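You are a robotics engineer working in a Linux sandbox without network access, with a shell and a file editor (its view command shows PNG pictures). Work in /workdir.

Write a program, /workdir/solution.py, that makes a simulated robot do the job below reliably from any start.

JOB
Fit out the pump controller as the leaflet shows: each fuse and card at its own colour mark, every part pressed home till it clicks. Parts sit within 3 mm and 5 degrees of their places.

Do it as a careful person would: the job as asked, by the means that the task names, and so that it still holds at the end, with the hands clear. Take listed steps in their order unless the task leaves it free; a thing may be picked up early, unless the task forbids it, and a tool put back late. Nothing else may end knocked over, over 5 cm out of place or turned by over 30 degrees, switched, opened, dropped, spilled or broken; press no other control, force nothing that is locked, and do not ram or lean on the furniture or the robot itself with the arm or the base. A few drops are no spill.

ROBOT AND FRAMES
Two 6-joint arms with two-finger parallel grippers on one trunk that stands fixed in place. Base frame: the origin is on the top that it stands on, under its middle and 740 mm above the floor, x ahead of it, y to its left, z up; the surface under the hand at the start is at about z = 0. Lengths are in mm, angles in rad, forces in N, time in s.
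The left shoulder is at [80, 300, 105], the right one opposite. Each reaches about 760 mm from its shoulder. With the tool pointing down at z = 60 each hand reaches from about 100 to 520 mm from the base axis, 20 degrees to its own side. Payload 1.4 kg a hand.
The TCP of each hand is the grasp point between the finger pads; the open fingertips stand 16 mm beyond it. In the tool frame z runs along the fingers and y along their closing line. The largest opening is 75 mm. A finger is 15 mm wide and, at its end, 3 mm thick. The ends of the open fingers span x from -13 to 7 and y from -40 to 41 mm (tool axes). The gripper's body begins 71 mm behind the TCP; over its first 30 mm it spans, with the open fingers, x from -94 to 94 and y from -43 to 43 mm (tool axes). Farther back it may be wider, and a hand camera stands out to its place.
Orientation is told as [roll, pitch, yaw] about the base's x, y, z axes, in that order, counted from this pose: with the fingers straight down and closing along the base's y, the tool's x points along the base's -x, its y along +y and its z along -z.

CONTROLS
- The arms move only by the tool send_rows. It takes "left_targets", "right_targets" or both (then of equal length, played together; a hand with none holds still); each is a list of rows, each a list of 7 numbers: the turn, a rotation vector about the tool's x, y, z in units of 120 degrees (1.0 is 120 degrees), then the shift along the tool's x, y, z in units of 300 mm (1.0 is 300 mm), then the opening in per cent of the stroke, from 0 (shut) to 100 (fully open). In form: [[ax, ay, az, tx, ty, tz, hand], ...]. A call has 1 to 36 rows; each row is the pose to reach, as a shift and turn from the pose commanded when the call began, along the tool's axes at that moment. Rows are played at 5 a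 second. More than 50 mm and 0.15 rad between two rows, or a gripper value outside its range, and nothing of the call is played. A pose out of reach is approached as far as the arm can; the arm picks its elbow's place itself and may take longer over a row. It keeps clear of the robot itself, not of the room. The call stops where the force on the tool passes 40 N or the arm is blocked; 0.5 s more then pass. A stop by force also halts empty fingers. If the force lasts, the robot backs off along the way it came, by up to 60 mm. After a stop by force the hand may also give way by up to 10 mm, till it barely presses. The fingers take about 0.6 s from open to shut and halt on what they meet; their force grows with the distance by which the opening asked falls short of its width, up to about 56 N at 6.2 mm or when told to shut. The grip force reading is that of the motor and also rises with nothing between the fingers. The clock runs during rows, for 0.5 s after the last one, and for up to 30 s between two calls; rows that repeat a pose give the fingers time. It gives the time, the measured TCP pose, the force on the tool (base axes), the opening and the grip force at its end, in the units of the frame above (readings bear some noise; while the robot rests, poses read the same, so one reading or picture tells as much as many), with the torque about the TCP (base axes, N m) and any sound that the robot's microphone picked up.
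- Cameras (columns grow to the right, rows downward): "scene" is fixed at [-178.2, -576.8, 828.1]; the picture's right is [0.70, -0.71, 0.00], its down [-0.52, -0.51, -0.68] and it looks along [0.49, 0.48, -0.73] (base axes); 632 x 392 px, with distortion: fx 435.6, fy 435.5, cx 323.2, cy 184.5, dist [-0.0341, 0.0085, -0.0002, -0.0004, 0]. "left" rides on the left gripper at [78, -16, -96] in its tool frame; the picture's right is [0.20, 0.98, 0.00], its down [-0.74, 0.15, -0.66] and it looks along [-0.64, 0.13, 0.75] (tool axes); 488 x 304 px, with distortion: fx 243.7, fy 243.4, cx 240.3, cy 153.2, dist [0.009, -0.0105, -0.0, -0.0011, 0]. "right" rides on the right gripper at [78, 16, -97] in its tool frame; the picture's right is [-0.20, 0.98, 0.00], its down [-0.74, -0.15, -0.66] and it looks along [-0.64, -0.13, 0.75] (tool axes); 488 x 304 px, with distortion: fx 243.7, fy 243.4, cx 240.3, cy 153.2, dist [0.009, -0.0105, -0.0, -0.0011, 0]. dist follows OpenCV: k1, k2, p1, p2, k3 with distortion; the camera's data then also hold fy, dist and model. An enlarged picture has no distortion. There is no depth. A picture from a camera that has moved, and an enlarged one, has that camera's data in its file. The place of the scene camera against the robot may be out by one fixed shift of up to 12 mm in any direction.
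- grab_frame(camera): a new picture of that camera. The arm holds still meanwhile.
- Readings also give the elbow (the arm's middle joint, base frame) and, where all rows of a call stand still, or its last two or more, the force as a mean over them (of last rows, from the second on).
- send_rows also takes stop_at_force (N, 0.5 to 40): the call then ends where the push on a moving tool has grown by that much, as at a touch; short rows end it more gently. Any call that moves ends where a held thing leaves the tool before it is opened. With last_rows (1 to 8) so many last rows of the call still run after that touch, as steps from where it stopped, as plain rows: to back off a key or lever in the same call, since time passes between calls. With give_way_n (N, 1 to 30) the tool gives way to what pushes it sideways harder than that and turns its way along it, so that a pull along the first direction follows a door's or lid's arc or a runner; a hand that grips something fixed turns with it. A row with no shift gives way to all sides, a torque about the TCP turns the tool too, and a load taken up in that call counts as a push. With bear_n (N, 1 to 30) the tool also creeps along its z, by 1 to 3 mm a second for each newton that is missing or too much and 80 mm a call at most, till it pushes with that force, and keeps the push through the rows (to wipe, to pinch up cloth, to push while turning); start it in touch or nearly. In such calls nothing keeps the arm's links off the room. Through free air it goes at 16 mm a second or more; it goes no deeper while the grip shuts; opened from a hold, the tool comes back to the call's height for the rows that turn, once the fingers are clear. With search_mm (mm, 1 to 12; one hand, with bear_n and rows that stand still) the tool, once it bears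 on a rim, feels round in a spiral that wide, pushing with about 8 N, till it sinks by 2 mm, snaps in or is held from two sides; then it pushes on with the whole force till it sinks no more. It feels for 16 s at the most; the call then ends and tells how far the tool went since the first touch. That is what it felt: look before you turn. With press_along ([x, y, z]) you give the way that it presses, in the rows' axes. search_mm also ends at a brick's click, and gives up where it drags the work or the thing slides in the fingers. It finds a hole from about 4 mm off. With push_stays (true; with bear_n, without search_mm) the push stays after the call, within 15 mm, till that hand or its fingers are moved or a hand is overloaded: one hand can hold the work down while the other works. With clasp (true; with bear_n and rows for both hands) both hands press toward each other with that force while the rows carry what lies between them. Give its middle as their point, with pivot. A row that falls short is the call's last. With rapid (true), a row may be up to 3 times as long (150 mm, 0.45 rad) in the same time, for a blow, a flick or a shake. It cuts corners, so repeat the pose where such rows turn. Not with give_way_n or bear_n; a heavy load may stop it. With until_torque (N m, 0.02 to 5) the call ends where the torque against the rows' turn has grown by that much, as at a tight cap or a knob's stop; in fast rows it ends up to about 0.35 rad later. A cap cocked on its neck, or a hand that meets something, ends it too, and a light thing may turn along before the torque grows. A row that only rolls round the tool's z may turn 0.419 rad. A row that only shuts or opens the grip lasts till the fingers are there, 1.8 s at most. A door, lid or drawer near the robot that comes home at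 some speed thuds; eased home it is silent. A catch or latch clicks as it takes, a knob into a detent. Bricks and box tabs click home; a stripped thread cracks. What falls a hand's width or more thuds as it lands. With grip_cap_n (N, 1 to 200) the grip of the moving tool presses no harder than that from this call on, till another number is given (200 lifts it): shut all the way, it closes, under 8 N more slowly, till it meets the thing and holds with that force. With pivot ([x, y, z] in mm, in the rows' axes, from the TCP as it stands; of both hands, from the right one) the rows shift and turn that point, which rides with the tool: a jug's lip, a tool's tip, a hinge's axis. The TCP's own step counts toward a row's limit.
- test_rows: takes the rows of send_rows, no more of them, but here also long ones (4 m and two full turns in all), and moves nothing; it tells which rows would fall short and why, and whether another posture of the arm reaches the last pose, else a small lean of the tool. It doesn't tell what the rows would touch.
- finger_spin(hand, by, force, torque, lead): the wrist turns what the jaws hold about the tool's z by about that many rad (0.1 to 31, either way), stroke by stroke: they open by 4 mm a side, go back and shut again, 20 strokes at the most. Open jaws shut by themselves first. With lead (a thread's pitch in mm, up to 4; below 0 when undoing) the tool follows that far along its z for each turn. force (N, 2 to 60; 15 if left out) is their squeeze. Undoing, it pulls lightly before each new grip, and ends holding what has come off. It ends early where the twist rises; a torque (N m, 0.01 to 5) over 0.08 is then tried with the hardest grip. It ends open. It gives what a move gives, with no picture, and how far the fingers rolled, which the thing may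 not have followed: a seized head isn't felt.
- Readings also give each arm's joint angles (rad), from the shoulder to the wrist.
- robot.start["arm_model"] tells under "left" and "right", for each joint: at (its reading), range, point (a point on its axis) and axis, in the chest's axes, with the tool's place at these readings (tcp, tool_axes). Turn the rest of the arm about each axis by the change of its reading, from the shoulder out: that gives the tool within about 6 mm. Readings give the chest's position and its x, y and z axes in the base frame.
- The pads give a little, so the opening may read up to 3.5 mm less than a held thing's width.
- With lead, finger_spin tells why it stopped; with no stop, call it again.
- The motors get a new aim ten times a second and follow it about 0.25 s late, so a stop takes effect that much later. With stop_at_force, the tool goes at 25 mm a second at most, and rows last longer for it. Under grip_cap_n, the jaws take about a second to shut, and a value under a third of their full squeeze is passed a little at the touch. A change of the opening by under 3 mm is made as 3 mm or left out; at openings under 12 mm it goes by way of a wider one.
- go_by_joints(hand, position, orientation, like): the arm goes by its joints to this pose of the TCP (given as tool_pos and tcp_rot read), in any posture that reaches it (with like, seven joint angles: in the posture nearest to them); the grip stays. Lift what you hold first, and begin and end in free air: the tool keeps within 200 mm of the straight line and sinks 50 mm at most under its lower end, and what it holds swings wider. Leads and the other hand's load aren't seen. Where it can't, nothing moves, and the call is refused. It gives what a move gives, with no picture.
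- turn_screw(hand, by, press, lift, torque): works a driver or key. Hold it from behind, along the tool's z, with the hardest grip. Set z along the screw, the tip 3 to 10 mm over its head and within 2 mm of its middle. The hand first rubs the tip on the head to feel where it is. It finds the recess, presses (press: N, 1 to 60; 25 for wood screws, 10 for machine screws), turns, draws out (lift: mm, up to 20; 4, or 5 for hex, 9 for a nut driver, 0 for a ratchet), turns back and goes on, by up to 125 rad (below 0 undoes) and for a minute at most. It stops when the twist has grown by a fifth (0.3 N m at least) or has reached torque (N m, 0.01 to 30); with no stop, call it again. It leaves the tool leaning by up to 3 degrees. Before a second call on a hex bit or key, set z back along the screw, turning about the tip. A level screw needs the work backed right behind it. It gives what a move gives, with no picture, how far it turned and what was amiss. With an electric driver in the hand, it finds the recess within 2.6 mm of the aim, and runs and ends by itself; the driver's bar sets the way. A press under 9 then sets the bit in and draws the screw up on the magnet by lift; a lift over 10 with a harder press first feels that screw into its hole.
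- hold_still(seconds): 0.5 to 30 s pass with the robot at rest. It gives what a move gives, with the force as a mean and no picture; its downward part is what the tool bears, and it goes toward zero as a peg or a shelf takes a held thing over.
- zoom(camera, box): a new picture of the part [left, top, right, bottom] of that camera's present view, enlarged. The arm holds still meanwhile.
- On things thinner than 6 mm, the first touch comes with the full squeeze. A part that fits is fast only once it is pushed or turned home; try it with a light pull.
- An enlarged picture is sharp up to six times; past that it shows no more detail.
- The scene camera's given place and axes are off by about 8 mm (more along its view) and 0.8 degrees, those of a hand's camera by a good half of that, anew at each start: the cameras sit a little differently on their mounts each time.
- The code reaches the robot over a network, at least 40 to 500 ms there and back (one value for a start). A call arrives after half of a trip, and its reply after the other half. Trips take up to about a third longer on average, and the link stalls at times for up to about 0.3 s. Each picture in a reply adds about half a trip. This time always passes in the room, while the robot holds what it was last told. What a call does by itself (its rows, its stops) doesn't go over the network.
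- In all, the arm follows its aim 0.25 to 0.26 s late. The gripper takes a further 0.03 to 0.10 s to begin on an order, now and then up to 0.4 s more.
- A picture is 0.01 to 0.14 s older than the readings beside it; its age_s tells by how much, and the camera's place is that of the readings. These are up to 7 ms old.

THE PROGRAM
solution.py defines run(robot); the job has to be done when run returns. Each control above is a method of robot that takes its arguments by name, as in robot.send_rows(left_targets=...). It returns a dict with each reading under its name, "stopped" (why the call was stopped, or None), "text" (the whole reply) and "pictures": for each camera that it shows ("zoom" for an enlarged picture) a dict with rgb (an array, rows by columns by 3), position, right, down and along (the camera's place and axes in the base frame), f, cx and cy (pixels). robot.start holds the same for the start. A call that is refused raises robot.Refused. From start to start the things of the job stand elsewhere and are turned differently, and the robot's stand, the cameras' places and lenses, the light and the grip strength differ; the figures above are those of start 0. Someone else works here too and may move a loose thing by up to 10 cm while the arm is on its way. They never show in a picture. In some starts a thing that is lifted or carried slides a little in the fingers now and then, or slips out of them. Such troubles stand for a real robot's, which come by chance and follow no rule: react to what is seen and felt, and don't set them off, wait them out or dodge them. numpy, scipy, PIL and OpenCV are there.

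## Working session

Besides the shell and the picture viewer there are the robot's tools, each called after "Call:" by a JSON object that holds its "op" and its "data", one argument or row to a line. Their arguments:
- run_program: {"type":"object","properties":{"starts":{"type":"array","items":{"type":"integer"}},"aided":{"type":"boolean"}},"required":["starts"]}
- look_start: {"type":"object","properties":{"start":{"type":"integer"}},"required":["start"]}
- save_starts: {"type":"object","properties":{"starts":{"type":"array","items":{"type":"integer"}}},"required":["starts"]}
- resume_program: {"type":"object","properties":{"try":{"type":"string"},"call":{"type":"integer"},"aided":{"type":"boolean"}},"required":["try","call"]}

Start 0 reads:
time_s: 0.0
left_tool_pos: [399.2, 296.8, 117.4]
left_tcp_rot: [-0.003, 0.015, 0.0]
left_contact_force: [0.4, -0.3, 0.1]
left_torque: [-0.01, 0.02, 0.01]
left_width: 75.0
left_gripper_force: 0.1
left_joint angles: [0.007, 0.45, 0.0, 1.304, 1.403, 1.567, 0.005]
left_elbow: [195.1, 299.0, 343.0]
right_tool_pos: [246.9, -488.9, 119.3]
right_tcp_rot: [-0.005, 0.004, 0.001]
right_contact_force: [0.5, -0.1, -0.2]
right_torque: [0.01, 0.0, -0.03]
right_width: 75.0
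right_gripper_force: 0.0
right_joint angles: [-0.681, 0.099, 0.0, 1.745, 1.297, 1.578, -0.682]
right_elbow: [96.0, -329.0, 367.8]
chest position: [0.0, 0.0, 105.0]
chest axes: [[1.0, 0.0, 0.0], [0.0, 1.0, 0.0], [0.0, 0.0, 1.0]]
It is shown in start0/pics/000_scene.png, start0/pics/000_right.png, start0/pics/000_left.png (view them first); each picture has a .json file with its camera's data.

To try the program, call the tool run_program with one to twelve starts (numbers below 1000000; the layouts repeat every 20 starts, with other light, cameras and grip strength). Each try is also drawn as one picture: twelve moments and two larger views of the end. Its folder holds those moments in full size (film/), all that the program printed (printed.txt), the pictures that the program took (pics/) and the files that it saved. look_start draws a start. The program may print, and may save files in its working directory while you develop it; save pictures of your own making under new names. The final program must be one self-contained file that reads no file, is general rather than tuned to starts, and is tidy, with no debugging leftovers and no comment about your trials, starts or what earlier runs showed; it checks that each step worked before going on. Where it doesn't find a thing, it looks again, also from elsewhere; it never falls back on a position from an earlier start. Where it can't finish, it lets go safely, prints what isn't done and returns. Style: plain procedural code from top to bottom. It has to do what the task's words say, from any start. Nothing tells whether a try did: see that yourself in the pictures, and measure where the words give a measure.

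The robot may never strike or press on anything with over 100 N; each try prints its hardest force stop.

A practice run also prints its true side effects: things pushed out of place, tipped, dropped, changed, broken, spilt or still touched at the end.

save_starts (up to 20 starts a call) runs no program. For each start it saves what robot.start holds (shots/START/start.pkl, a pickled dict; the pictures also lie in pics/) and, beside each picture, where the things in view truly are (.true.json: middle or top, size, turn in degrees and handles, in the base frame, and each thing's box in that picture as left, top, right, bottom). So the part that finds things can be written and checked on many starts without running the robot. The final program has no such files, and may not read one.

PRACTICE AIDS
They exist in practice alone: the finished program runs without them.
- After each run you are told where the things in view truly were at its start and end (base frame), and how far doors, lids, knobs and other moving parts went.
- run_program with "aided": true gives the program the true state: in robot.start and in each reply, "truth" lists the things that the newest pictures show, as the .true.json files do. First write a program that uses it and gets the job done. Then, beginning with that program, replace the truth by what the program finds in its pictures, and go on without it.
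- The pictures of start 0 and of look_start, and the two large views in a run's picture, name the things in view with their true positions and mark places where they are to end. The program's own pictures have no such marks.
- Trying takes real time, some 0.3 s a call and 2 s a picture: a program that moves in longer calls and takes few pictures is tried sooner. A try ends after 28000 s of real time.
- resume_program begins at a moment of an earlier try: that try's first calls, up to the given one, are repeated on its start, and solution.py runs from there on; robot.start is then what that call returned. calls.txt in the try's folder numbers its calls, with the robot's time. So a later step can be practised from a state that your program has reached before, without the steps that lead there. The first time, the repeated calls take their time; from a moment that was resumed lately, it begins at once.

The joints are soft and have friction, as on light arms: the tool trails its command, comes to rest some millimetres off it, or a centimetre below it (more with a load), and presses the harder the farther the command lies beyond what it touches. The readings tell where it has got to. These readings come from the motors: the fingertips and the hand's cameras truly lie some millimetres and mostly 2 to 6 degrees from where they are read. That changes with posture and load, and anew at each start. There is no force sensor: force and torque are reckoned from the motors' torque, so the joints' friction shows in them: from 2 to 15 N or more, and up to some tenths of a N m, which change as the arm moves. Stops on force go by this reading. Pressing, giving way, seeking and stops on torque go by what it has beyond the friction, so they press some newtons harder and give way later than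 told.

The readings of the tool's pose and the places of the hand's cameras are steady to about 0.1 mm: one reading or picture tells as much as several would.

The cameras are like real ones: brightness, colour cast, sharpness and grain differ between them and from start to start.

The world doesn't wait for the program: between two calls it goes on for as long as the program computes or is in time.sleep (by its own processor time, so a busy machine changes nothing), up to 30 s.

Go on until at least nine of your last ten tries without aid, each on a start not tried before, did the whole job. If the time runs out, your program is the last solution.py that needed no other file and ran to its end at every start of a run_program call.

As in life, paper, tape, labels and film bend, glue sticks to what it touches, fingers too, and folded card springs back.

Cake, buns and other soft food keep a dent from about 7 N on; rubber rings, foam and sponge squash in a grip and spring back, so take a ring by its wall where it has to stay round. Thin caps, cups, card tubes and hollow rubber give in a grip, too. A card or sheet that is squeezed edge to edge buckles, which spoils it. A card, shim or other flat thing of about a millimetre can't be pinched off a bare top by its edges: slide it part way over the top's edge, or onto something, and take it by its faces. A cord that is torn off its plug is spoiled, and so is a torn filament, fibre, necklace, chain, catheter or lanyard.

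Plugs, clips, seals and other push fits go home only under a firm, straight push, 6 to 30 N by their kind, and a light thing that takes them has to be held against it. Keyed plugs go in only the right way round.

```bash
cd /workdir; ls -laR . | head -50; cat start0/pics/*.json; nproc; python3 -c "import cv2, scipy, numpy; print(cv2.__version__, scipy.__version__, numpy.__version__)"
```

```text
.:
total 16
drwxr-xr-x  4 agent agent 4096 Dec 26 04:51 .
drwxr-xr-x 22 root  root  4096 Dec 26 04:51 ..
drwxr-xr-x  2 agent agent 4096 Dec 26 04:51 pics
drwxr-xr-x  3 agent agent 4096 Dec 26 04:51 start0

./pics:
total 8
drwxr-xr-x 2 agent agent 4096 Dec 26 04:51 .
drwxr-xr-x 4 agent agent 4096 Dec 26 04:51 ..

./start0:
total 12
drwxr-xr-x 3 agent agent 4096 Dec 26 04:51 .
drwxr-xr-x 4 agent agent 4096 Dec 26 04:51 ..
drwxr-xr-x 2 agent agent 4096 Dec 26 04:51 pics

./start0/pics:
total 756
drwxr-xr-x 2 agent agent   4096 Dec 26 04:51 .
drwxr-xr-x 3 agent agent   4096 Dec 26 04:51 ..
-rw-r--r-- 1 agent agent    271 Jan  1  1970 000_left.json
-rw-r--r-- 1 agent agent 196753 Jan  1  1970 000_left.png
-rw-r--r-- 1 agent agent    273 Jan  1  1970 000_right.json
-rw-r--r-- 1 agent agent 180606 Jan  1  1970 000_right.png
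-rw-r--r-- 1 agent agent    275 Jan  1  1970 000_scene.json
-rw-r--r-- 1 agent agent 365273 Jan  1  1970 000_scene.png
{"position": [323.4, 280.9, 215.3], "right": [-0.203, 0.9791, -0.0019], "down": [0.7477, 0.1563, 0.6454], "along": [0.6322, 0.1296, -0.7638], "f": 243.7, "cx": 240.3, "cy": 153.2, "fy": 243.4, "dist": [0.009, -0.0105, -0.0, -0.0011, 0], "model": "radial", "age_s": 0.047}{"position": [169.0, -470.7, 216.1], "right": [0.2003, 0.9797, -0.0069], "down": [0.7409, -0.1469, 0.6554], "along": [0.641, -0.1364, -0.7553], "f": 243.7, "cx": 240.3, "cy": 153.2, "fy": 243.4, "dist": [0.009, -0.0105, -0.0, -0.0011, 0], "model": "radial", "age_s": 0.035}{"position": [-178.2, -576.8, 828.1], "right": [0.7025, -0.7117, 0.0], "down": [-0.5187, -0.512, -0.6847], "along": [0.4873, 0.481, -0.7288], "f": 435.6, "cx": 323.2, "cy": 184.5, "fy": 435.5, "dist": [-0.0341, 0.0085, -0.0002, -0.0004, 0], "model": "radial", "age_s": 0.038}2
4.12.0 1.16.1 2.3.5
```

View /workdir/start0/pics/000_scene.png

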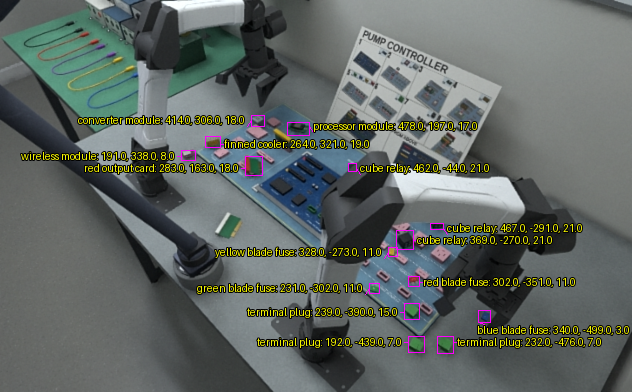

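View /workdir/start0/pics/000_right.png

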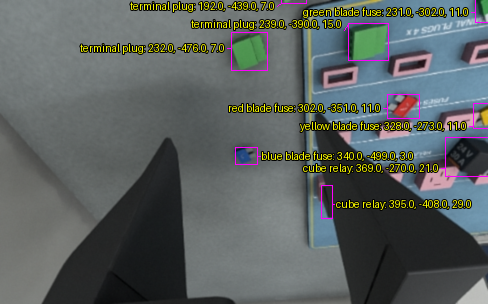

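View /workdir/start0/pics/000_left.png

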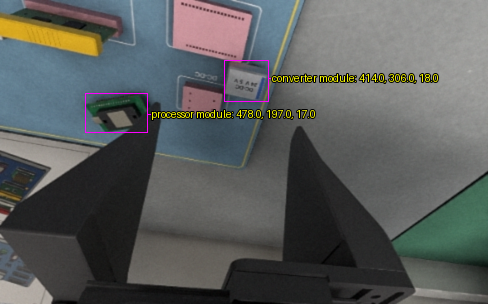

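Call:
{"op": "save_starts", "data": {
  "starts": [0,1,2,3,4,5,6,7,8,9,10,11,12,13,14,15,16,17,18,19]
}}

```text
shots/0: start.pkl, pics/000_scene.true.json, pics/000_right.true.json, pics/000_left.true.json
shots/1: start.pkl, pics/000_scene.true.json, pics/000_right.true.json, pics/000_left.true.json
shots/2: start.pkl, pics/000_scene.true.json, pics/000_right.true.json, pics/000_left.true.json
shots/3: start.pkl, pics/000_scene.true.json, pics/000_right.true.json, pics/000_left.true.json
shots/4: start.pkl, pics/000_scene.true.json, pics/000_right.true.json, pics/000_left.true.json
shots/5: start.pkl, pics/000_scene.true.json, pics/000_right.true.json, pics/000_left.true.json
shots/6: start.pkl, pics/000_scene.true.json, pics/000_right.true.json, pics/000_left.true.json
shots/7: start.pkl, pics/000_scene.true.json, pics/000_right.true.json, pics/000_left.true.json
shots/8: start.pkl, pics/000_scene.true.json, pics/000_right.true.json, pics/000_left.true.json
shots/9: start.pkl, pics/000_scene.true.json, pics/000_right.true.json, pics/000_left.true.json
shots/10: start.pkl, pics/000_scene.true.json, pics/000_right.true.json, pics/000_left.true.json
shots/11: start.pkl, pics/000_scene.true.json, pics/000_right.true.json, pics/000_left.true.json
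shots/12: start.pkl, pics/000_scene.true.json, pics/000_right.true.json, pics/000_left.true.json
shots/13: start.pkl, pics/000_scene.true.json, pics/000_right.true.json, pics/000_left.true.json
shots/14: start.pkl, pics/000_scene.true.json, pics/000_right.true.json, pics/000_left.true.json
shots/15: start.pkl, pics/000_scene.true.json, pics/000_right.true.json, pics/000_left.true.json
shots/16: start.pkl, pics/000_scene.true.json, pics/000_right.true.json, pics/000_left.true.json
shots/17: start.pkl, pics/000_scene.true.json, pics/000_right.true.json, pics/000_left.true.json
shots/18: start.pkl, pics/000_scene.true.json, pics/000_right.true.json, pics/000_left.true.json
shots/19: start.pkl, pics/000_scene.true.json, pics/000_right.true.json, pics/000_left.true.json
```

Call:
{"op": "look_start", "data": {
  "start": 1
}}

```text
time_s: 0.0
left_tool_pos: [396.8, 297.1, 112.5]
left_tcp_rot: [-0.003, 0.024, 0.0]
left_contact_force: [0.8, 0.4, -0.7]
left_torque: [-0.02, 0.02, 0.02]
left_width: 75.1
left_gripper_force: 0.0
left_joint angles: [0.007, 0.45, 0.0, 1.325, 1.391, 1.567, 0.005]
left_elbow: [195.0, 298.9, 343.2]
right_tool_pos: [398.4, -297.9, 119.3]
right_tcp_rot: [0.0, 0.026, 0.005]
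right_contact_force: [0.5, 0.3, -0.5]
right_torque: [-0.03, -0.07, -0.01]
right_width: 75.1
right_gripper_force: 0.1
right_joint angles: [0.007, 0.461, 0.0, 1.285, 1.424, 1.571, 0.002]
right_elbow: [196.9, -299.0, 342.0]
chest position: [-0.0, -0.1, 104.7]
chest axes: [[1.0, 0.0, 0.0], [0.0, 1.0, 0.0], [0.0, 0.0, 1.0]]
pictures: runs/002_start1/pics/000_scene.png, runs/002_start1/pics/000_right.png, runs/002_start1/pics/000_left.png
```

```bash
cd /workdir; ls -R shots/0 runs; cat shots/0/pics/000_scene.true.json; echo; cat shots/0/pics/000_right.true.json; python3 -c "
import pickle
d=pickle.load(open('shots/0/start.pkl','rb'))
for k,v in d.items():
    if k=='pictures':
        for c,p in v.items(): print(c,{a:(b if a!='rgb' else b.shape) for a,b in p.items()})
    else: print(k,':',v)
"
```

```text
runs:
002_start1

runs/002_start1:
pics

runs/002_start1/pics:
000_left.json
000_left.png
000_right.json
000_right.png
000_scene.json
000_scene.png

shots/0:
pics
start.pkl

shots/0/pics:
000_left.json
000_left.png
000_left.true.json
000_right.json
000_right.png
000_right.true.json
000_scene.json
000_scene.png
000_scene.true.json
{"time_s": 0.0, "things": [{"name": "converter module", "centre": [414.0, 306.0, 18.0], "size": [32.0, 25.0, 20.0], "yaw": -90.0, "tilt": 0, "foot_top_z": [8.0, 28.0], "box": [251, 115, 264, 126]}, {"name": "wireless module", "centre": [191.0, 338.0, 8.0], "size": [25.0, 34.0, 16.0], "yaw": -109.0, "tilt": 0, "foot_top_z": [0.0, 16.0], "box": [181, 150, 195, 160]}, {"name": "processor module", "centre": [478.0, 197.0, 17.0], "size": [56.0, 34.0, 18.0], "yaw": 114.0, "tilt": 0, "foot_top_z": [8.0, 26.0], "box": [287, 122, 309, 135]}, {"name": "finned cooler", "centre": [264.0, 321.0, 19.0], "size": [38.0, 22.0, 21.0], "yaw": -26.0, "tilt": 0, "foot_top_z":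 [8.0, 29.0], "box": [205, 136, 220, 147]}, {"name": "red blade fuse", "centre": [302.0, -351.0, 11.0], "size": [19.0, 5.0, 19.0], "yaw": 149.0, "tilt": 90, "foot_top_z": [8.0, 13.0], "box": [408, 276, 419, 286]}, {"name": "yellow blade fuse", "centre": [328.0, -273.0, 11.0], "size": [19.0, 5.0, 19.0], "yaw": -149.0, "tilt": 90, "foot_top_z": [8.0, 13.0], "box": [388, 247, 397, 256]}, {"name": "blue blade fuse", "centre": [340.0, -499.0, 3.0], "size": [19.0, 5.0, 19.0], "yaw": 14.0, "tilt": 90, "foot_top_z": [0.0, 5.0], "box": [478, 310, 490, 322]}, {"name": "green blade fuse", "centre": [231.0, -302.0, 11.0], "size": [19.0, 5.0, 19.0], "yaw": -62.0, "tilt": 90, "foot_top_z": [8.0, 13.0], "box": [369, 283, 379, 293]}, {"name": "terminal plug", "centre": [192.0, -439.0, 7.0], "size": [20.0, 14.0, 23.0], "yaw": -166.0, "tilt": 90, "foot_top_z": [0.0, 14.0], "box": [408, 336, 424, 352]}, {"name": "terminal plug", "centre": [232.0, -476.0, 7.0], "size": [20.0, 14.0, 23.0], "yaw": 9.0, "tilt": 90, "foot_top_z": [0.0, 14.0], "box": [437, 336, 453, 353]}, {"name": "terminal plug", "centre": [239.0, -390.0, 15.0], "size": [20.0, 14.0, 23.0], "yaw": 2.0, "tilt": 90, "foot_top_z": [8.0, 22.0], "box": [404, 303, 419, 319]}, {"name": "cube relay", "centre": [462.0, -44.0, 21.0], "size": [26.0, 26.0, 37.0], "yaw": -114.0, "tilt": 90, "foot_top_z": [8.0, 34.0], "box": [348, 163, 356, 171]}, {"name": "cube relay", "centre": [467.0, -291.0, 21.0], "size": [26.0, 26.0, 37.0], "yaw": 122.0, "tilt": 90, "foot_top_z": [8.0, 34.0], "box": [430, 223, 443, 229]}, {"name": "cube relay", "centre": [369.0, -270.0, 21.0], "size": [26.0, 26.0, 37.0], "yaw": -110.0, "tilt": 91, "foot_top_z": [8.0, 34.0], "box": [396, 230, 413, 249]}, {"name": "cube relay", "centre": [395.0, -408.0, 29.0], "size": [26.0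, 26.0, 37.0], "yaw": -90.0, "tilt": 0, "foot_top_z": [10.0, 47.0]}, {"name": "red output card", "centre": [283.0, 163.0, 18.0], "size": [64.0, 12.0, 44.0], "yaw": -126.0, "tilt": 68, "foot_top_z": [2.0, 35.0], "box": [245, 156, 262, 175]}]}
{"time_s": 0.0, "things": [{"name": "converter module", "centre": [414.0, 306.0, 18.0], "size": [32.0, 25.0, 20.0], "yaw": -90.0, "tilt": 0, "foot_top_z": [8.0, 28.0]}, {"name": "wireless module", "centre": [191.0, 338.0, 8.0], "size": [25.0, 34.0, 16.0], "yaw": -109.0, "tilt": 0, "foot_top_z": [0.0, 16.0]}, {"name": "processor module", "centre": [478.0, 197.0, 17.0], "size": [56.0, 34.0, 18.0], "yaw": 114.0, "tilt": 0, "foot_top_z": [8.0, 26.0]}, {"name": "finned cooler", "centre": [264.0, 321.0, 19.0], "size": [38.0, 22.0, 21.0], "yaw": -26.0, "tilt": 0, "foot_top_z": [8.0, 29.0]}, {"name": "red blade fuse", "centre": [302.0, -351.0, 11.0], "size": [19.0, 5.0, 19.0], "yaw": 149.0, "tilt": 90, "foot_top_z": [8.0, 13.0], "box": [387, 94, 419, 118]}, {"name": "yellow blade fuse", "centre": [328.0, -273.0, 11.0], "size": [19.0, 5.0, 19.0], "yaw": -149.0, "tilt": 90, "foot_top_z": [8.0, 13.0], "box": [473, 103, 491, 128]}, {"name": "blue blade fuse", "centre": [340.0, -499.0, 3.0], "size": [19.0, 5.0, 19.0], "yaw": 14.0, "tilt": 90, "foot_top_z": [0.0, 5.0], "box": [235, 147, 257, 164]}, {"name": "green blade fuse", "centre": [231.0, -302.0, 11.0], "size": [19.0, 5.0, 19.0], "yaw": -62.0, "tilt": 90, "foot_top_z": [8.0, 13.0], "box": [475, -4, 489, 22]}, {"name": "terminal plug", "centre": [192.0, -439.0, 7.0], "size": [20.0, 14.0, 23.0], "yaw": -166.0, "tilt": 90, "foot_top_z": [0.0, 14.0], "box": [281, -6, 306, 3]}, {"name": "terminal plug", "centre": [232.0, -476.0, 7.0], "size": [20.0, 14.0, 23.0], "yaw": 9.0, "tilt": 90, "foot_top_z":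 [0.0, 14.0], "box": [231, 32, 267, 70]}, {"name": "terminal plug", "centre": [239.0, -390.0, 15.0], "size": [20.0, 14.0, 23.0], "yaw": 2.0, "tilt": 90, "foot_top_z": [8.0, 22.0], "box": [348, 23, 388, 60]}, {"name": "cube relay", "centre": [462.0, -44.0, 21.0], "size": [26.0, 26.0, 37.0], "yaw": -114.0, "tilt": 90, "foot_top_z": [8.0, 34.0]}, {"name": "cube relay", "centre": [467.0, -291.0, 21.0], "size": [26.0, 26.0, 37.0], "yaw": 122.0, "tilt": 90, "foot_top_z": [8.0, 34.0]}, {"name": "cube relay", "centre": [369.0, -270.0, 21.0], "size": [26.0, 26.0, 37.0], "yaw": -110.0, "tilt": 91, "foot_top_z": [8.0, 34.0], "box": [445, 137, 491, 176]}, {"name": "cube relay", "centre": [395.0, -408.0, 29.0], "size": [26.0, 26.0, 37.0], "yaw": -90.0, "tilt": 0, "foot_top_z": [10.0, 47.0], "box": [321, 185, 332, 218]}, {"name": "red output card", "centre": [283.0, 163.0, 18.0], "size": [64.0, 12.0, 44.0], "yaw": -126.0, "tilt": 68, "foot_top_z": [2.0, 35.0]}]}stopped : None
text : time_s: 0.0
left_tool_pos: [399.2, 296.8, 117.4]
left_tcp_rot: [-0.003, 0.015, 0.0]
left_contact_force: [0.4, -0.3, 0.1]
left_torque: [-0.01, 0.02, 0.01]
left_width: 75.0
left_gripper_force: 0.1
left_joint angles: [0.007, 0.45, 0.0, 1.304, 1.403, 1.567, 0.005]
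left_elbow: [195.1, 299.0, 343.0]
right_tool_pos: [246.9, -488.9, 119.3]
right_tcp_rot: [-0.005, 0.004, 0.001]
right_contact_force: [0.5, -0.1, -0.2]
right_torque: [0.01, 0.0, -0.03]
right_width: 75.0
right_gripper_force: 0.0
right_joint angles: [-0.681, 0.099, 0.0, 1.745, 1.297, 1.578, -0.682]
right_elbow: [96.0, -329.0, 367.8]
chest position: [0.0, 0.0, 105.0]
chest axes: [[1.0, 0.0, 0.0], [0.0, 1.0, 0.0], [0.0, 0.0, 1.0]]
time_s : 0.0
left_tool_pos : [399.2, 296.8, 117.4]
left_tcp_rot : [-0.003, 0.015, 0.0]
left_contact_force : [0.4, -0.3, 0.1]
left_torque : [-0.01, 0.02, 0.01]
left_width : 75.0
left_gripper_force : 0.1
left_joint angles : [0.007, 0.45, 0.0, 1.304, 1.403, 1.567, 0.005]
left_elbow : [195.1, 299.0, 343.0]
right_tool_pos : [246.9, -488.9, 119.3]
right_tcp_rot : [-0.005, 0.004, 0.001]
right_contact_force : [0.5, -0.1, -0.2]
right_torque : [0.01, 0.0, -0.03]
right_width : 75.0
right_gripper_force : 0.0
right_joint angles : [-0.681, 0.099, 0.0, 1.745, 1.297, 1.578, -0.682]
right_elbow : [96.0, -329.0, 367.8]
chest position : [0.0, 0.0, 105.0]
chest axes : [[1.0, 0.0, 0.0], [0.0, 1.0, 0.0], [0.0, 0.0, 1.0]]
scene {'position': array([-178.2, -576.8,  828.1]), 'right': array([ 0.7025, -0.7117,  0.    ]), 'down': array([-0.5187, -0.512 , -0.6847]), 'along': array([ 0.4873,  0.481 , -0.7288]), 'f': 435.6, 'cx': 323.2, 'cy': 184.5, 'fy': 435.5, 'dist': array([-0.0341,  0.0085, -0.0002, -0.0004,  0.    ]), 'model': 'radial', 'age_s': 0.038, 'rgb': (392, 632, 3)}
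right {'position': array([ 169. , -470.7,  216.1]), 'right': array([ 0.2003,  0.9797, -0.0069]), 'down': array([ 0.7409, -0.1469,  0.6554]), 'along': array([ 0.641 , -0.1364, -0.7553]), 'f': 243.7, 'cx': 240.3, 'cy': 153.2, 'fy': 243.4, 'dist': array([ 0.009 , -0.0105, -0.    , -0.0011,  0.    ]), 'model': 'radial', 'age_s': 0.035, 'rgb': (304, 488, 3)}
left {'position': array([323.4, 280.9, 215.3]), 'right': array([-0.203 ,  0.9791, -0.0019]), 'down': array([0.7477, 0.1563, 0.6454]), 'along': array([ 0.6322,  0.1296, -0.7638]), 'f': 243.7, 'cx': 240.3, 'cy': 153.2, 'fy': 243.4, 'dist': array([ 0.009 , -0.0105, -0.    , -0.0011,  0.    ]), 'model': 'radial', 'age_s': 0.047, 'rgb': (304, 488, 3)}
arm_model : {'left': {'at': [0.00628, 0.45064, 0.0, 1.30306, 1.40307, 1.56643, 0.00559], 'range': [[-2.58309, 3.01942], [-1.53589, 2.05949], [0.0, 0.0], [0.03491, 3.05433], [-1.53589, 1.53589], [0.03491, 3.10669], [-2.05949, 2.05949]], 'point': [[60.0, 300.0, -40.9], [80.0, 299.8, 0.0], [80.0, 299.8, 0.0], [195.0, 299.1, 237.7], [446.8, 297.5, 252.1], [485.2, 297.3, 177.5], [445.1, 297.4, 142.8]], 'axis': [[0.0, 0.0, -1.0], [0.0064, 1.0, 0.0], [0.0, 0.0, 0.0], [0.0064, 1.0, 0.0], [0.0064, 1.0, 0.0], [0.9999, -0.0064, -0.0153], [0.0153, 0.0042, 0.9999]], 'slides': [False, False, False, False, False, False, False], 'tcp': [399.1, 296.9, 12.5], 'tool_axes': [[-0.9999, 0.0008, 0.0153], [0.0007, 1.0, -0.0042], [-0.0153, -0.0042, -0.9999]]}, 'right': {'at': [-0.6812, 0.09879, 0.0, 1.74533, 1.2973, 1.57813, -0.68295], 'range': [[-2.58309, 3.01942], [-1.53589, 2.05949], [0.0, 0.0], [0.03491, 3.05433], [-1.53589, 1.53589], [0.03491, 3.10669], [-2.05949, 2.05949]], 'point': [[60.0, -300.0, -40.9], [75.6, -312.6, 0.0], [75.6, -312.6, 0.0], [95.8, -329.0, 262.7], [291.6, -487.7, 254.4], [322.3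, -512.6, 180.4], [291.5, -487.9, 145.1]], 'axis': [[0.0, 0.0, 1.0], [0.6297, 0.7768, 0.0], [0.0, 0.0, 0.0], [0.6297, 0.7768, 0.0], [0.6297, 0.7768, 0.0], [-0.7769, 0.6297, -0.0003], [-0.0043, -0.0058, -1.0]], 'slides': [False, False, False, False, False, False, False], 'tcp': [246.9, -488.8, 14.3], 'tool_axes': [[-1.0, -0.0018, 0.0044], [-0.0018, 1.0, -0.0058], [-0.0043, -0.0058, -1.0]]}}
```

View /workdir/runs/002_start1/pics/000_scene.png

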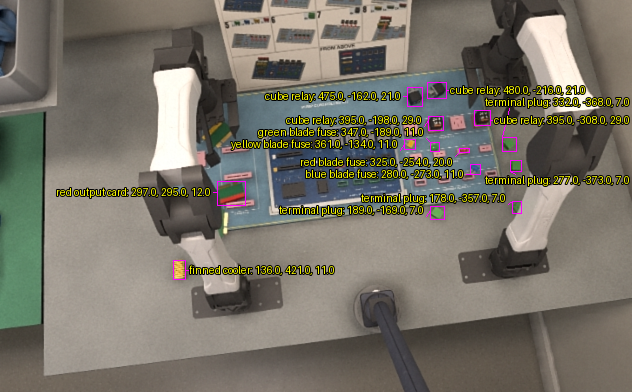

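```bash
cd /workdir; mkdir -p v; python3 -c "
import cv2,numpy as np
for g in range(4):
    ims=[cv2.imread(f'shots/{i}/pics/000_scene.png') for i in range(g*6,min(20,g*6+6))]
    while len(ims)<6: ims.append(np.zeros_like(ims[0]))
    cv2.imwrite(f'v/sc{g}.png',np.vstack([np.hstack(ims[0:2]),np.hstack(ims[2:4]),np.hstack(ims[4:6])]))
"
python3 -c "
import json
for s in range(20):
    d=json.load(open(f'shots/{s}/pics/000_scene.true.json'))
    print('== ',s, json.load(open(f'shots/{s}/pics/000_scene.json'))['position'], [k for k in d if k not in('things','time_s')])
    if s<4:
      for t in d['things']: print('  ',{k:v for k,v in t.items() if k!='box'})
"
```

```text
==  0 [-178.2, -576.8, 828.1] []
   {'name': 'converter module', 'centre': [414.0, 306.0, 18.0], 'size': [32.0, 25.0, 20.0], 'yaw': -90.0, 'tilt': 0, 'foot_top_z': [8.0, 28.0]}
   {'name': 'wireless module', 'centre': [191.0, 338.0, 8.0], 'size': [25.0, 34.0, 16.0], 'yaw': -109.0, 'tilt': 0, 'foot_top_z': [0.0, 16.0]}
   {'name': 'processor module', 'centre': [478.0, 197.0, 17.0], 'size': [56.0, 34.0, 18.0], 'yaw': 114.0, 'tilt': 0, 'foot_top_z': [8.0, 26.0]}
   {'name': 'finned cooler', 'centre': [264.0, 321.0, 19.0], 'size': [38.0, 22.0, 21.0], 'yaw': -26.0, 'tilt': 0, 'foot_top_z': [8.0, 29.0]}
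   {'name': 'red blade fuse', 'centre': [302.0, -351.0, 11.0], 'size': [19.0, 5.0, 19.0], 'yaw': 149.0, 'tilt': 90, 'foot_top_z': [8.0, 13.0]}
   {'name': 'yellow blade fuse', 'centre': [328.0, -273.0, 11.0], 'size': [19.0, 5.0, 19.0], 'yaw': -149.0, 'tilt': 90, 'foot_top_z': [8.0, 13.0]}
   {'name': 'blue blade fuse', 'centre': [340.0, -499.0, 3.0], 'size': [19.0, 5.0, 19.0], 'yaw': 14.0, 'tilt': 90, 'foot_top_z': [0.0, 5.0]}
   {'name': 'green blade fuse', 'centre': [231.0, -302.0, 11.0], 'size': [19.0, 5.0, 19.0], 'yaw': -62.0, 'tilt': 90, 'foot_top_z': [8.0, 13.0]}
   {'name': 'terminal plug', 'centre': [192.0, -439.0, 7.0], 'size': [20.0, 14.0, 23.0], 'yaw': -166.0, 'tilt': 90, 'foot_top_z': [0.0, 14.0]}
   {'name': 'terminal plug', 'centre': [232.0, -476.0, 7.0], 'size': [20.0, 14.0, 23.0], 'yaw': 9.0, 'tilt': 90, 'foot_top_z': [0.0, 14.0]}
   {'name': 'terminal plug', 'centre': [239.0, -390.0, 15.0], 'size': [20.0, 14.0, 23.0], 'yaw': 2.0, 'tilt': 90, 'foot_top_z': [8.0, 22.0]}
   {'name': 'cube relay', 'centre': [462.0, -44.0, 21.0], 'size': [26.0, 26.0, 37.0], 'yaw': -114.0, 'tilt': 90, 'foot_top_z': [8.0, 34.0]}
   {'name': 'cube relay', 'centre': [467.0, -291.0, 21.0], 'size': [26.0, 26.0, 37.0], 'yaw': 122.0, 'tilt': 90, 'foot_top_z': [8.0, 34.0]}
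   {'name': 'cube relay', 'centre': [369.0, -270.0, 21.0], 'size': [26.0, 26.0, 37.0], 'yaw': -110.0, 'tilt': 91, 'foot_top_z': [8.0, 34.0]}
   {'name': 'cube relay', 'centre': [395.0, -408.0, 29.0], 'size': [26.0, 26.0, 37.0], 'yaw': -90.0, 'tilt': 0, 'foot_top_z': [10.0, 47.0]}
   {'name': 'red output card', 'centre': [283.0, 163.0, 18.0], 'size': [64.0, 12.0, 44.0], 'yaw': -126.0, 'tilt': 68, 'foot_top_z': [2.0, 35.0]}
==  1 [47.5, 105.8, 1052.8] []
   {'name': 'converter module', 'centre': [406.0, 418.0, 18.0], 'size': [32.0, 25.0, 20.0], 'yaw': 123.0, 'tilt': 0, 'foot_top_z': [8.0, 28.0]}
   {'name': 'processor module', 'centre': [522.0, 337.0, 17.0], 'size': [56.0, 34.0, 18.0], 'yaw': -175.0, 'tilt': 0, 'foot_top_z': [8.0, 26.0]}
   {'name': 'finned cooler', 'centre': [136.0, 421.0, 11.0], 'size': [38.0, 22.0, 21.0], 'yaw': 1.0, 'tilt': 0, 'foot_top_z': [0.0, 21.0]}
   {'name': 'red blade fuse', 'centre': [325.0, -254.0, 20.0], 'size': [19.0, 5.0, 19.0], 'yaw': -90.0, 'tilt': 0, 'foot_top_z': [10.0, 29.0]}
   {'name': 'yellow blade fuse', 'centre': [361.0, -134.0, 11.0], 'size': [19.0, 5.0, 19.0], 'yaw': -35.0, 'tilt': 90, 'foot_top_z': [8.0, 13.0]}
   {'name': 'blue blade fuse', 'centre': [280.0, -273.0, 11.0], 'size': [19.0, 5.0, 19.0], 'yaw': 47.0, 'tilt': 90, 'foot_top_z': [8.0, 13.0]}
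   {'name': 'green blade fuse', 'centre': [347.0, -189.0, 11.0], 'size': [19.0, 5.0, 19.0], 'yaw': -78.0, 'tilt': 90, 'foot_top_z': [8.0, 13.0]}
   {'name': 'terminal plug', 'centre': [189.0, -169.0, 7.0], 'size': [20.0, 14.0, 23.0], 'yaw': 139.0, 'tilt': 90, 'foot_top_z': [0.0, 14.0]}
   {'name': 'terminal plug', 'centre': [277.0, -373.0, 7.0], 'size': [20.0, 14.0, 23.0], 'yaw': -103.0, 'tilt': 90, 'foot_top_z': [0.0, 14.0]}
   {'name': 'terminal plug', 'centre': [178.0, -357.0, 7.0], 'size': [20.0, 14.0, 23.0], 'yaw': 28.0, 'tilt': 90, 'foot_top_z': [0.0, 14.0]}
   {'name': 'terminal plug', 'centre': [332.0, -368.0, 7.0], 'size': [20.0, 14.0, 23.0], 'yaw': -61.0, 'tilt': 90, 'foot_top_z': [0.0, 14.0]}
   {'name': 'cube relay', 'centre': [475.0, -162.0, 21.0], 'size': [26.0, 26.0, 37.0], 'yaw': 111.0, 'tilt': 90, 'foot_top_z': [8.0, 34.0]}
   {'name': 'cube relay', 'centre': [395.0, -198.0, 29.0], 'size': [26.0, 26.0, 37.0], 'yaw': -90.0, 'tilt': 0, 'foot_top_z': [10.0, 47.0]}
   {'name': 'cube relay', 'centre': [480.0, -216.0, 21.0], 'size': [26.0, 26.0, 37.0], 'yaw': 149.0, 'tilt': 90, 'foot_top_z': [8.0, 34.0]}
   {'name': 'cube relay', 'centre': [395.0, -308.0, 29.0], 'size': [26.0, 26.0, 37.0], 'yaw': -90.0, 'tilt': 0, 'foot_top_z': [10.0, 47.0]}
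   {'name': 'red output card', 'centre': [297.0, 295.0, 12.0], 'size': [64.0, 12.0, 44.0], 'yaw': -80.0, 'tilt': 81, 'foot_top_z': [3.0, 21.0]}
==  2 [-370.8, 873.1, 958.2] []
   {'name': 'converter module', 'centre': [515.0, 401.0, 18.0], 'size': [32.0, 25.0, 20.0], 'yaw': -30.0, 'tilt': 0, 'foot_top_z': [8.0, 28.0]}
   {'name': 'wireless module', 'centre': [220.0, 515.0, 16.0], 'size': [25.0, 34.0, 16.0], 'yaw': 75.0, 'tilt': 0, 'foot_top_z': [8.0, 24.0]}
   {'name': 'processor module', 'centre': [442.0, 448.0, 20.0], 'size': [56.0, 34.0, 18.0], 'yaw': 180.0, 'tilt': 0, 'foot_top_z': [11.0, 29.0]}
   {'name': 'finned cooler', 'centre': [113.0, 458.0, 11.0], 'size': [38.0, 22.0, 21.0], 'yaw': 87.0, 'tilt': 0, 'foot_top_z': [0.0, 21.0]}
   {'name': 'red blade fuse', 'centre': [303.0, -150.0, 11.0], 'size': [19.0, 5.0, 19.0], 'yaw': 180.0, 'tilt': 90, 'foot_top_z': [8.0, 13.0]}
   {'name': 'yellow blade fuse', 'centre': [355.0, -64.0, 11.0], 'size': [19.0, 5.0, 19.0], 'yaw': 29.0, 'tilt': 90, 'foot_top_z': [8.0, 13.0]}
   {'name': 'blue blade fuse', 'centre': [344.0, -200.0, 11.0], 'size': [19.0, 5.0, 19.0], 'yaw': 30.0, 'tilt': 90, 'foot_top_z': [8.0, 13.0]}
   {'name': 'green blade fuse', 'centre': [352.0, -106.0, 11.0], 'size': [19.0, 5.0, 19.0], 'yaw': -45.0, 'tilt': 90, 'foot_top_z': [8.0, 13.0]}
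   {'name': 'terminal plug', 'centre': [172.0, -60.0, 7.0], 'size': [20.0, 14.0, 23.0], 'yaw': 73.0, 'tilt': 90, 'foot_top_z': [0.0, 14.0]}
   {'name': 'terminal plug', 'centre': [377.0, -262.0, 7.0], 'size': [20.0, 14.0, 23.0], 'yaw': -45.0, 'tilt': 90, 'foot_top_z': [0.0, 14.0]}
   {'name': 'terminal plug', 'centre': [182.0, -194.0, 7.0], 'size': [20.0, 14.0, 23.0], 'yaw': -40.0, 'tilt': 90, 'foot_top_z': [0.0, 14.0]}
   {'name': 'terminal plug', 'centre': [239.0, -83.0, 15.0], 'size': [20.0, 14.0, 23.0], 'yaw': -89.0, 'tilt': 90, 'foot_top_z': [8.0, 22.0]}
   {'name': 'cube relay', 'centre': [491.0, 137.0, 21.0], 'size': [26.0, 26.0, 37.0], 'yaw': -153.0, 'tilt': 90, 'foot_top_z': [8.0, 34.0]}
   {'name': 'cube relay', 'centre': [444.0, -75.0, 21.0], 'size': [26.0, 26.0, 37.0], 'yaw': 145.0, 'tilt': 90, 'foot_top_z': [8.0, 34.0]}
   {'name': 'cube relay', 'centre': [442.0, -145.0, 21.0], 'size': [26.0, 26.0, 37.0], 'yaw': 136.0, 'tilt': 90, 'foot_top_z': [8.0, 34.0]}
   {'name': 'cube relay', 'centre': [489.0, -131.0, 21.0], 'size': [26.0, 26.0, 37.0], 'yaw': 103.0, 'tilt': 90, 'foot_top_z': [8.0, 34.0]}
==  3 [-10.8, 566.6, 746.4] []
   {'name': 'converter module', 'centre': [372.0, 334.0, 18.0], 'size': [32.0, 25.0, 20.0], 'yaw': 162.0, 'tilt': 0, 'foot_top_z': [8.0, 28.0]}
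   {'name': 'wireless module', 'centre': [257.0, 326.0, 16.0], 'size': [25.0, 34.0, 16.0], 'yaw': 109.0, 'tilt': 0, 'foot_top_z': [8.0, 24.0]}
   {'name': 'processor module', 'centre': [520.0, 213.0, 17.0], 'size': [56.0, 34.0, 18.0], 'yaw': 137.0, 'tilt': 0, 'foot_top_z': [8.0, 26.0]}
   {'name': 'finned cooler', 'centre': [295.0, 265.0, 19.0], 'size': [38.0, 22.0, 21.0], 'yaw': 101.0, 'tilt': 90, 'foot_top_z': [8.0, 30.0]}
   {'name': 'red blade fuse', 'centre': [242.0, -344.0, 11.0], 'size': [19.0, 5.0, 19.0], 'yaw': -128.0, 'tilt': 90, 'foot_top_z': [8.0, 13.0]}
   {'name': 'yellow blade fuse', 'centre': [356.0, -241.0, 11.0], 'size': [19.0, 5.0, 19.0], 'yaw': 119.0, 'tilt': 90, 'foot_top_z': [8.0, 13.0]}
   {'name': 'blue blade fuse', 'centre': [339.0, -445.0, 6.0], 'size': [19.0, 5.0, 19.0], 'yaw': 43.0, 'tilt': 111, 'foot_top_z': [0.0, 12.0]}
   {'name': 'green blade fuse', 'centre': [296.0, -273.0, 11.0], 'size': [19.0, 5.0, 19.0], 'yaw': -72.0, 'tilt': 90, 'foot_top_z': [8.0, 13.0]}
   {'name': 'terminal plug', 'centre': [219.0, -236.0, 15.0], 'size': [20.0, 14.0, 23.0], 'yaw': -171.0, 'tilt': 90, 'foot_top_z': [8.0, 22.0]}
   {'name': 'terminal plug', 'centre': [197.0, -371.0, 12.0], 'size': [20.0, 14.0, 23.0], 'yaw': -89.0, 'tilt': 180, 'foot_top_z': [0.0, 23.0]}
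   {'name': 'terminal plug', 'centre': [298.0, -382.0, 15.0], 'size': [20.0, 14.0, 23.0], 'yaw': 86.0, 'tilt': 90, 'foot_top_z': [8.0, 22.0]}
   {'name': 'terminal plug', 'centre': [187.0, -418.0, 7.0], 'size': [20.0, 14.0, 23.0], 'yaw': 50.0, 'tilt': 90, 'foot_top_z': [0.0, 14.0]}
   {'name': 'cube relay', 'centre': [456.0, -154.0, 21.0], 'size': [26.0, 26.0, 37.0], 'yaw': 145.0, 'tilt': 90, 'foot_top_z': [8.0, 34.0]}
   {'name': 'cube relay', 'centre': [420.0, -278.0, 23.0], 'size': [26.0, 26.0, 37.0], 'yaw': 0.0, 'tilt': 97, 'foot_top_z': [8.0, 38.0]}
   {'name': 'cube relay', 'centre': [516.0, -276.0, 21.0], 'size': [26.0, 26.0, 37.0], 'yaw': 114.0, 'tilt': 90, 'foot_top_z': [8.0, 34.0]}
   {'name': 'cube relay', 'centre': [395.0, -408.0, 29.0], 'size': [26.0, 26.0, 37.0], 'yaw': -90.0, 'tilt': 0, 'foot_top_z': [10.0, 47.0]}
==  4 [-101.7, 375.6, 1016.5] []
==  5 [-475.6, 650.2, 992.2] []
==  6 [-86.3, -86.7, 1046.3] []
==  7 [-68.6, 89.7, 1062.8] []
==  8 [-161.2, 778.0, 924.3] []
==  9 [-185.7, 677.7, 1063.0] []
==  10 [4.7, 472.3, 902.9] []
==  11 [-36.2, 700.4, 1078.1] []
==  12 [-121.6, 471.8, 835.3] []
==  13 [-107.9, 476.0, 914.9] []
==  14 [-79.0, 523.1, 923.3] []
==  15 [-80.2, 356.2, 909.7] []
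==  16 [-485.8, 657.2, 944.4] []
==  17 [-113.2, 4.7, 1013.2] []
==  18 [100.2, -277.9, 1054.5] []
==  19 [-110.1, 703.5, 1172.2] []
```

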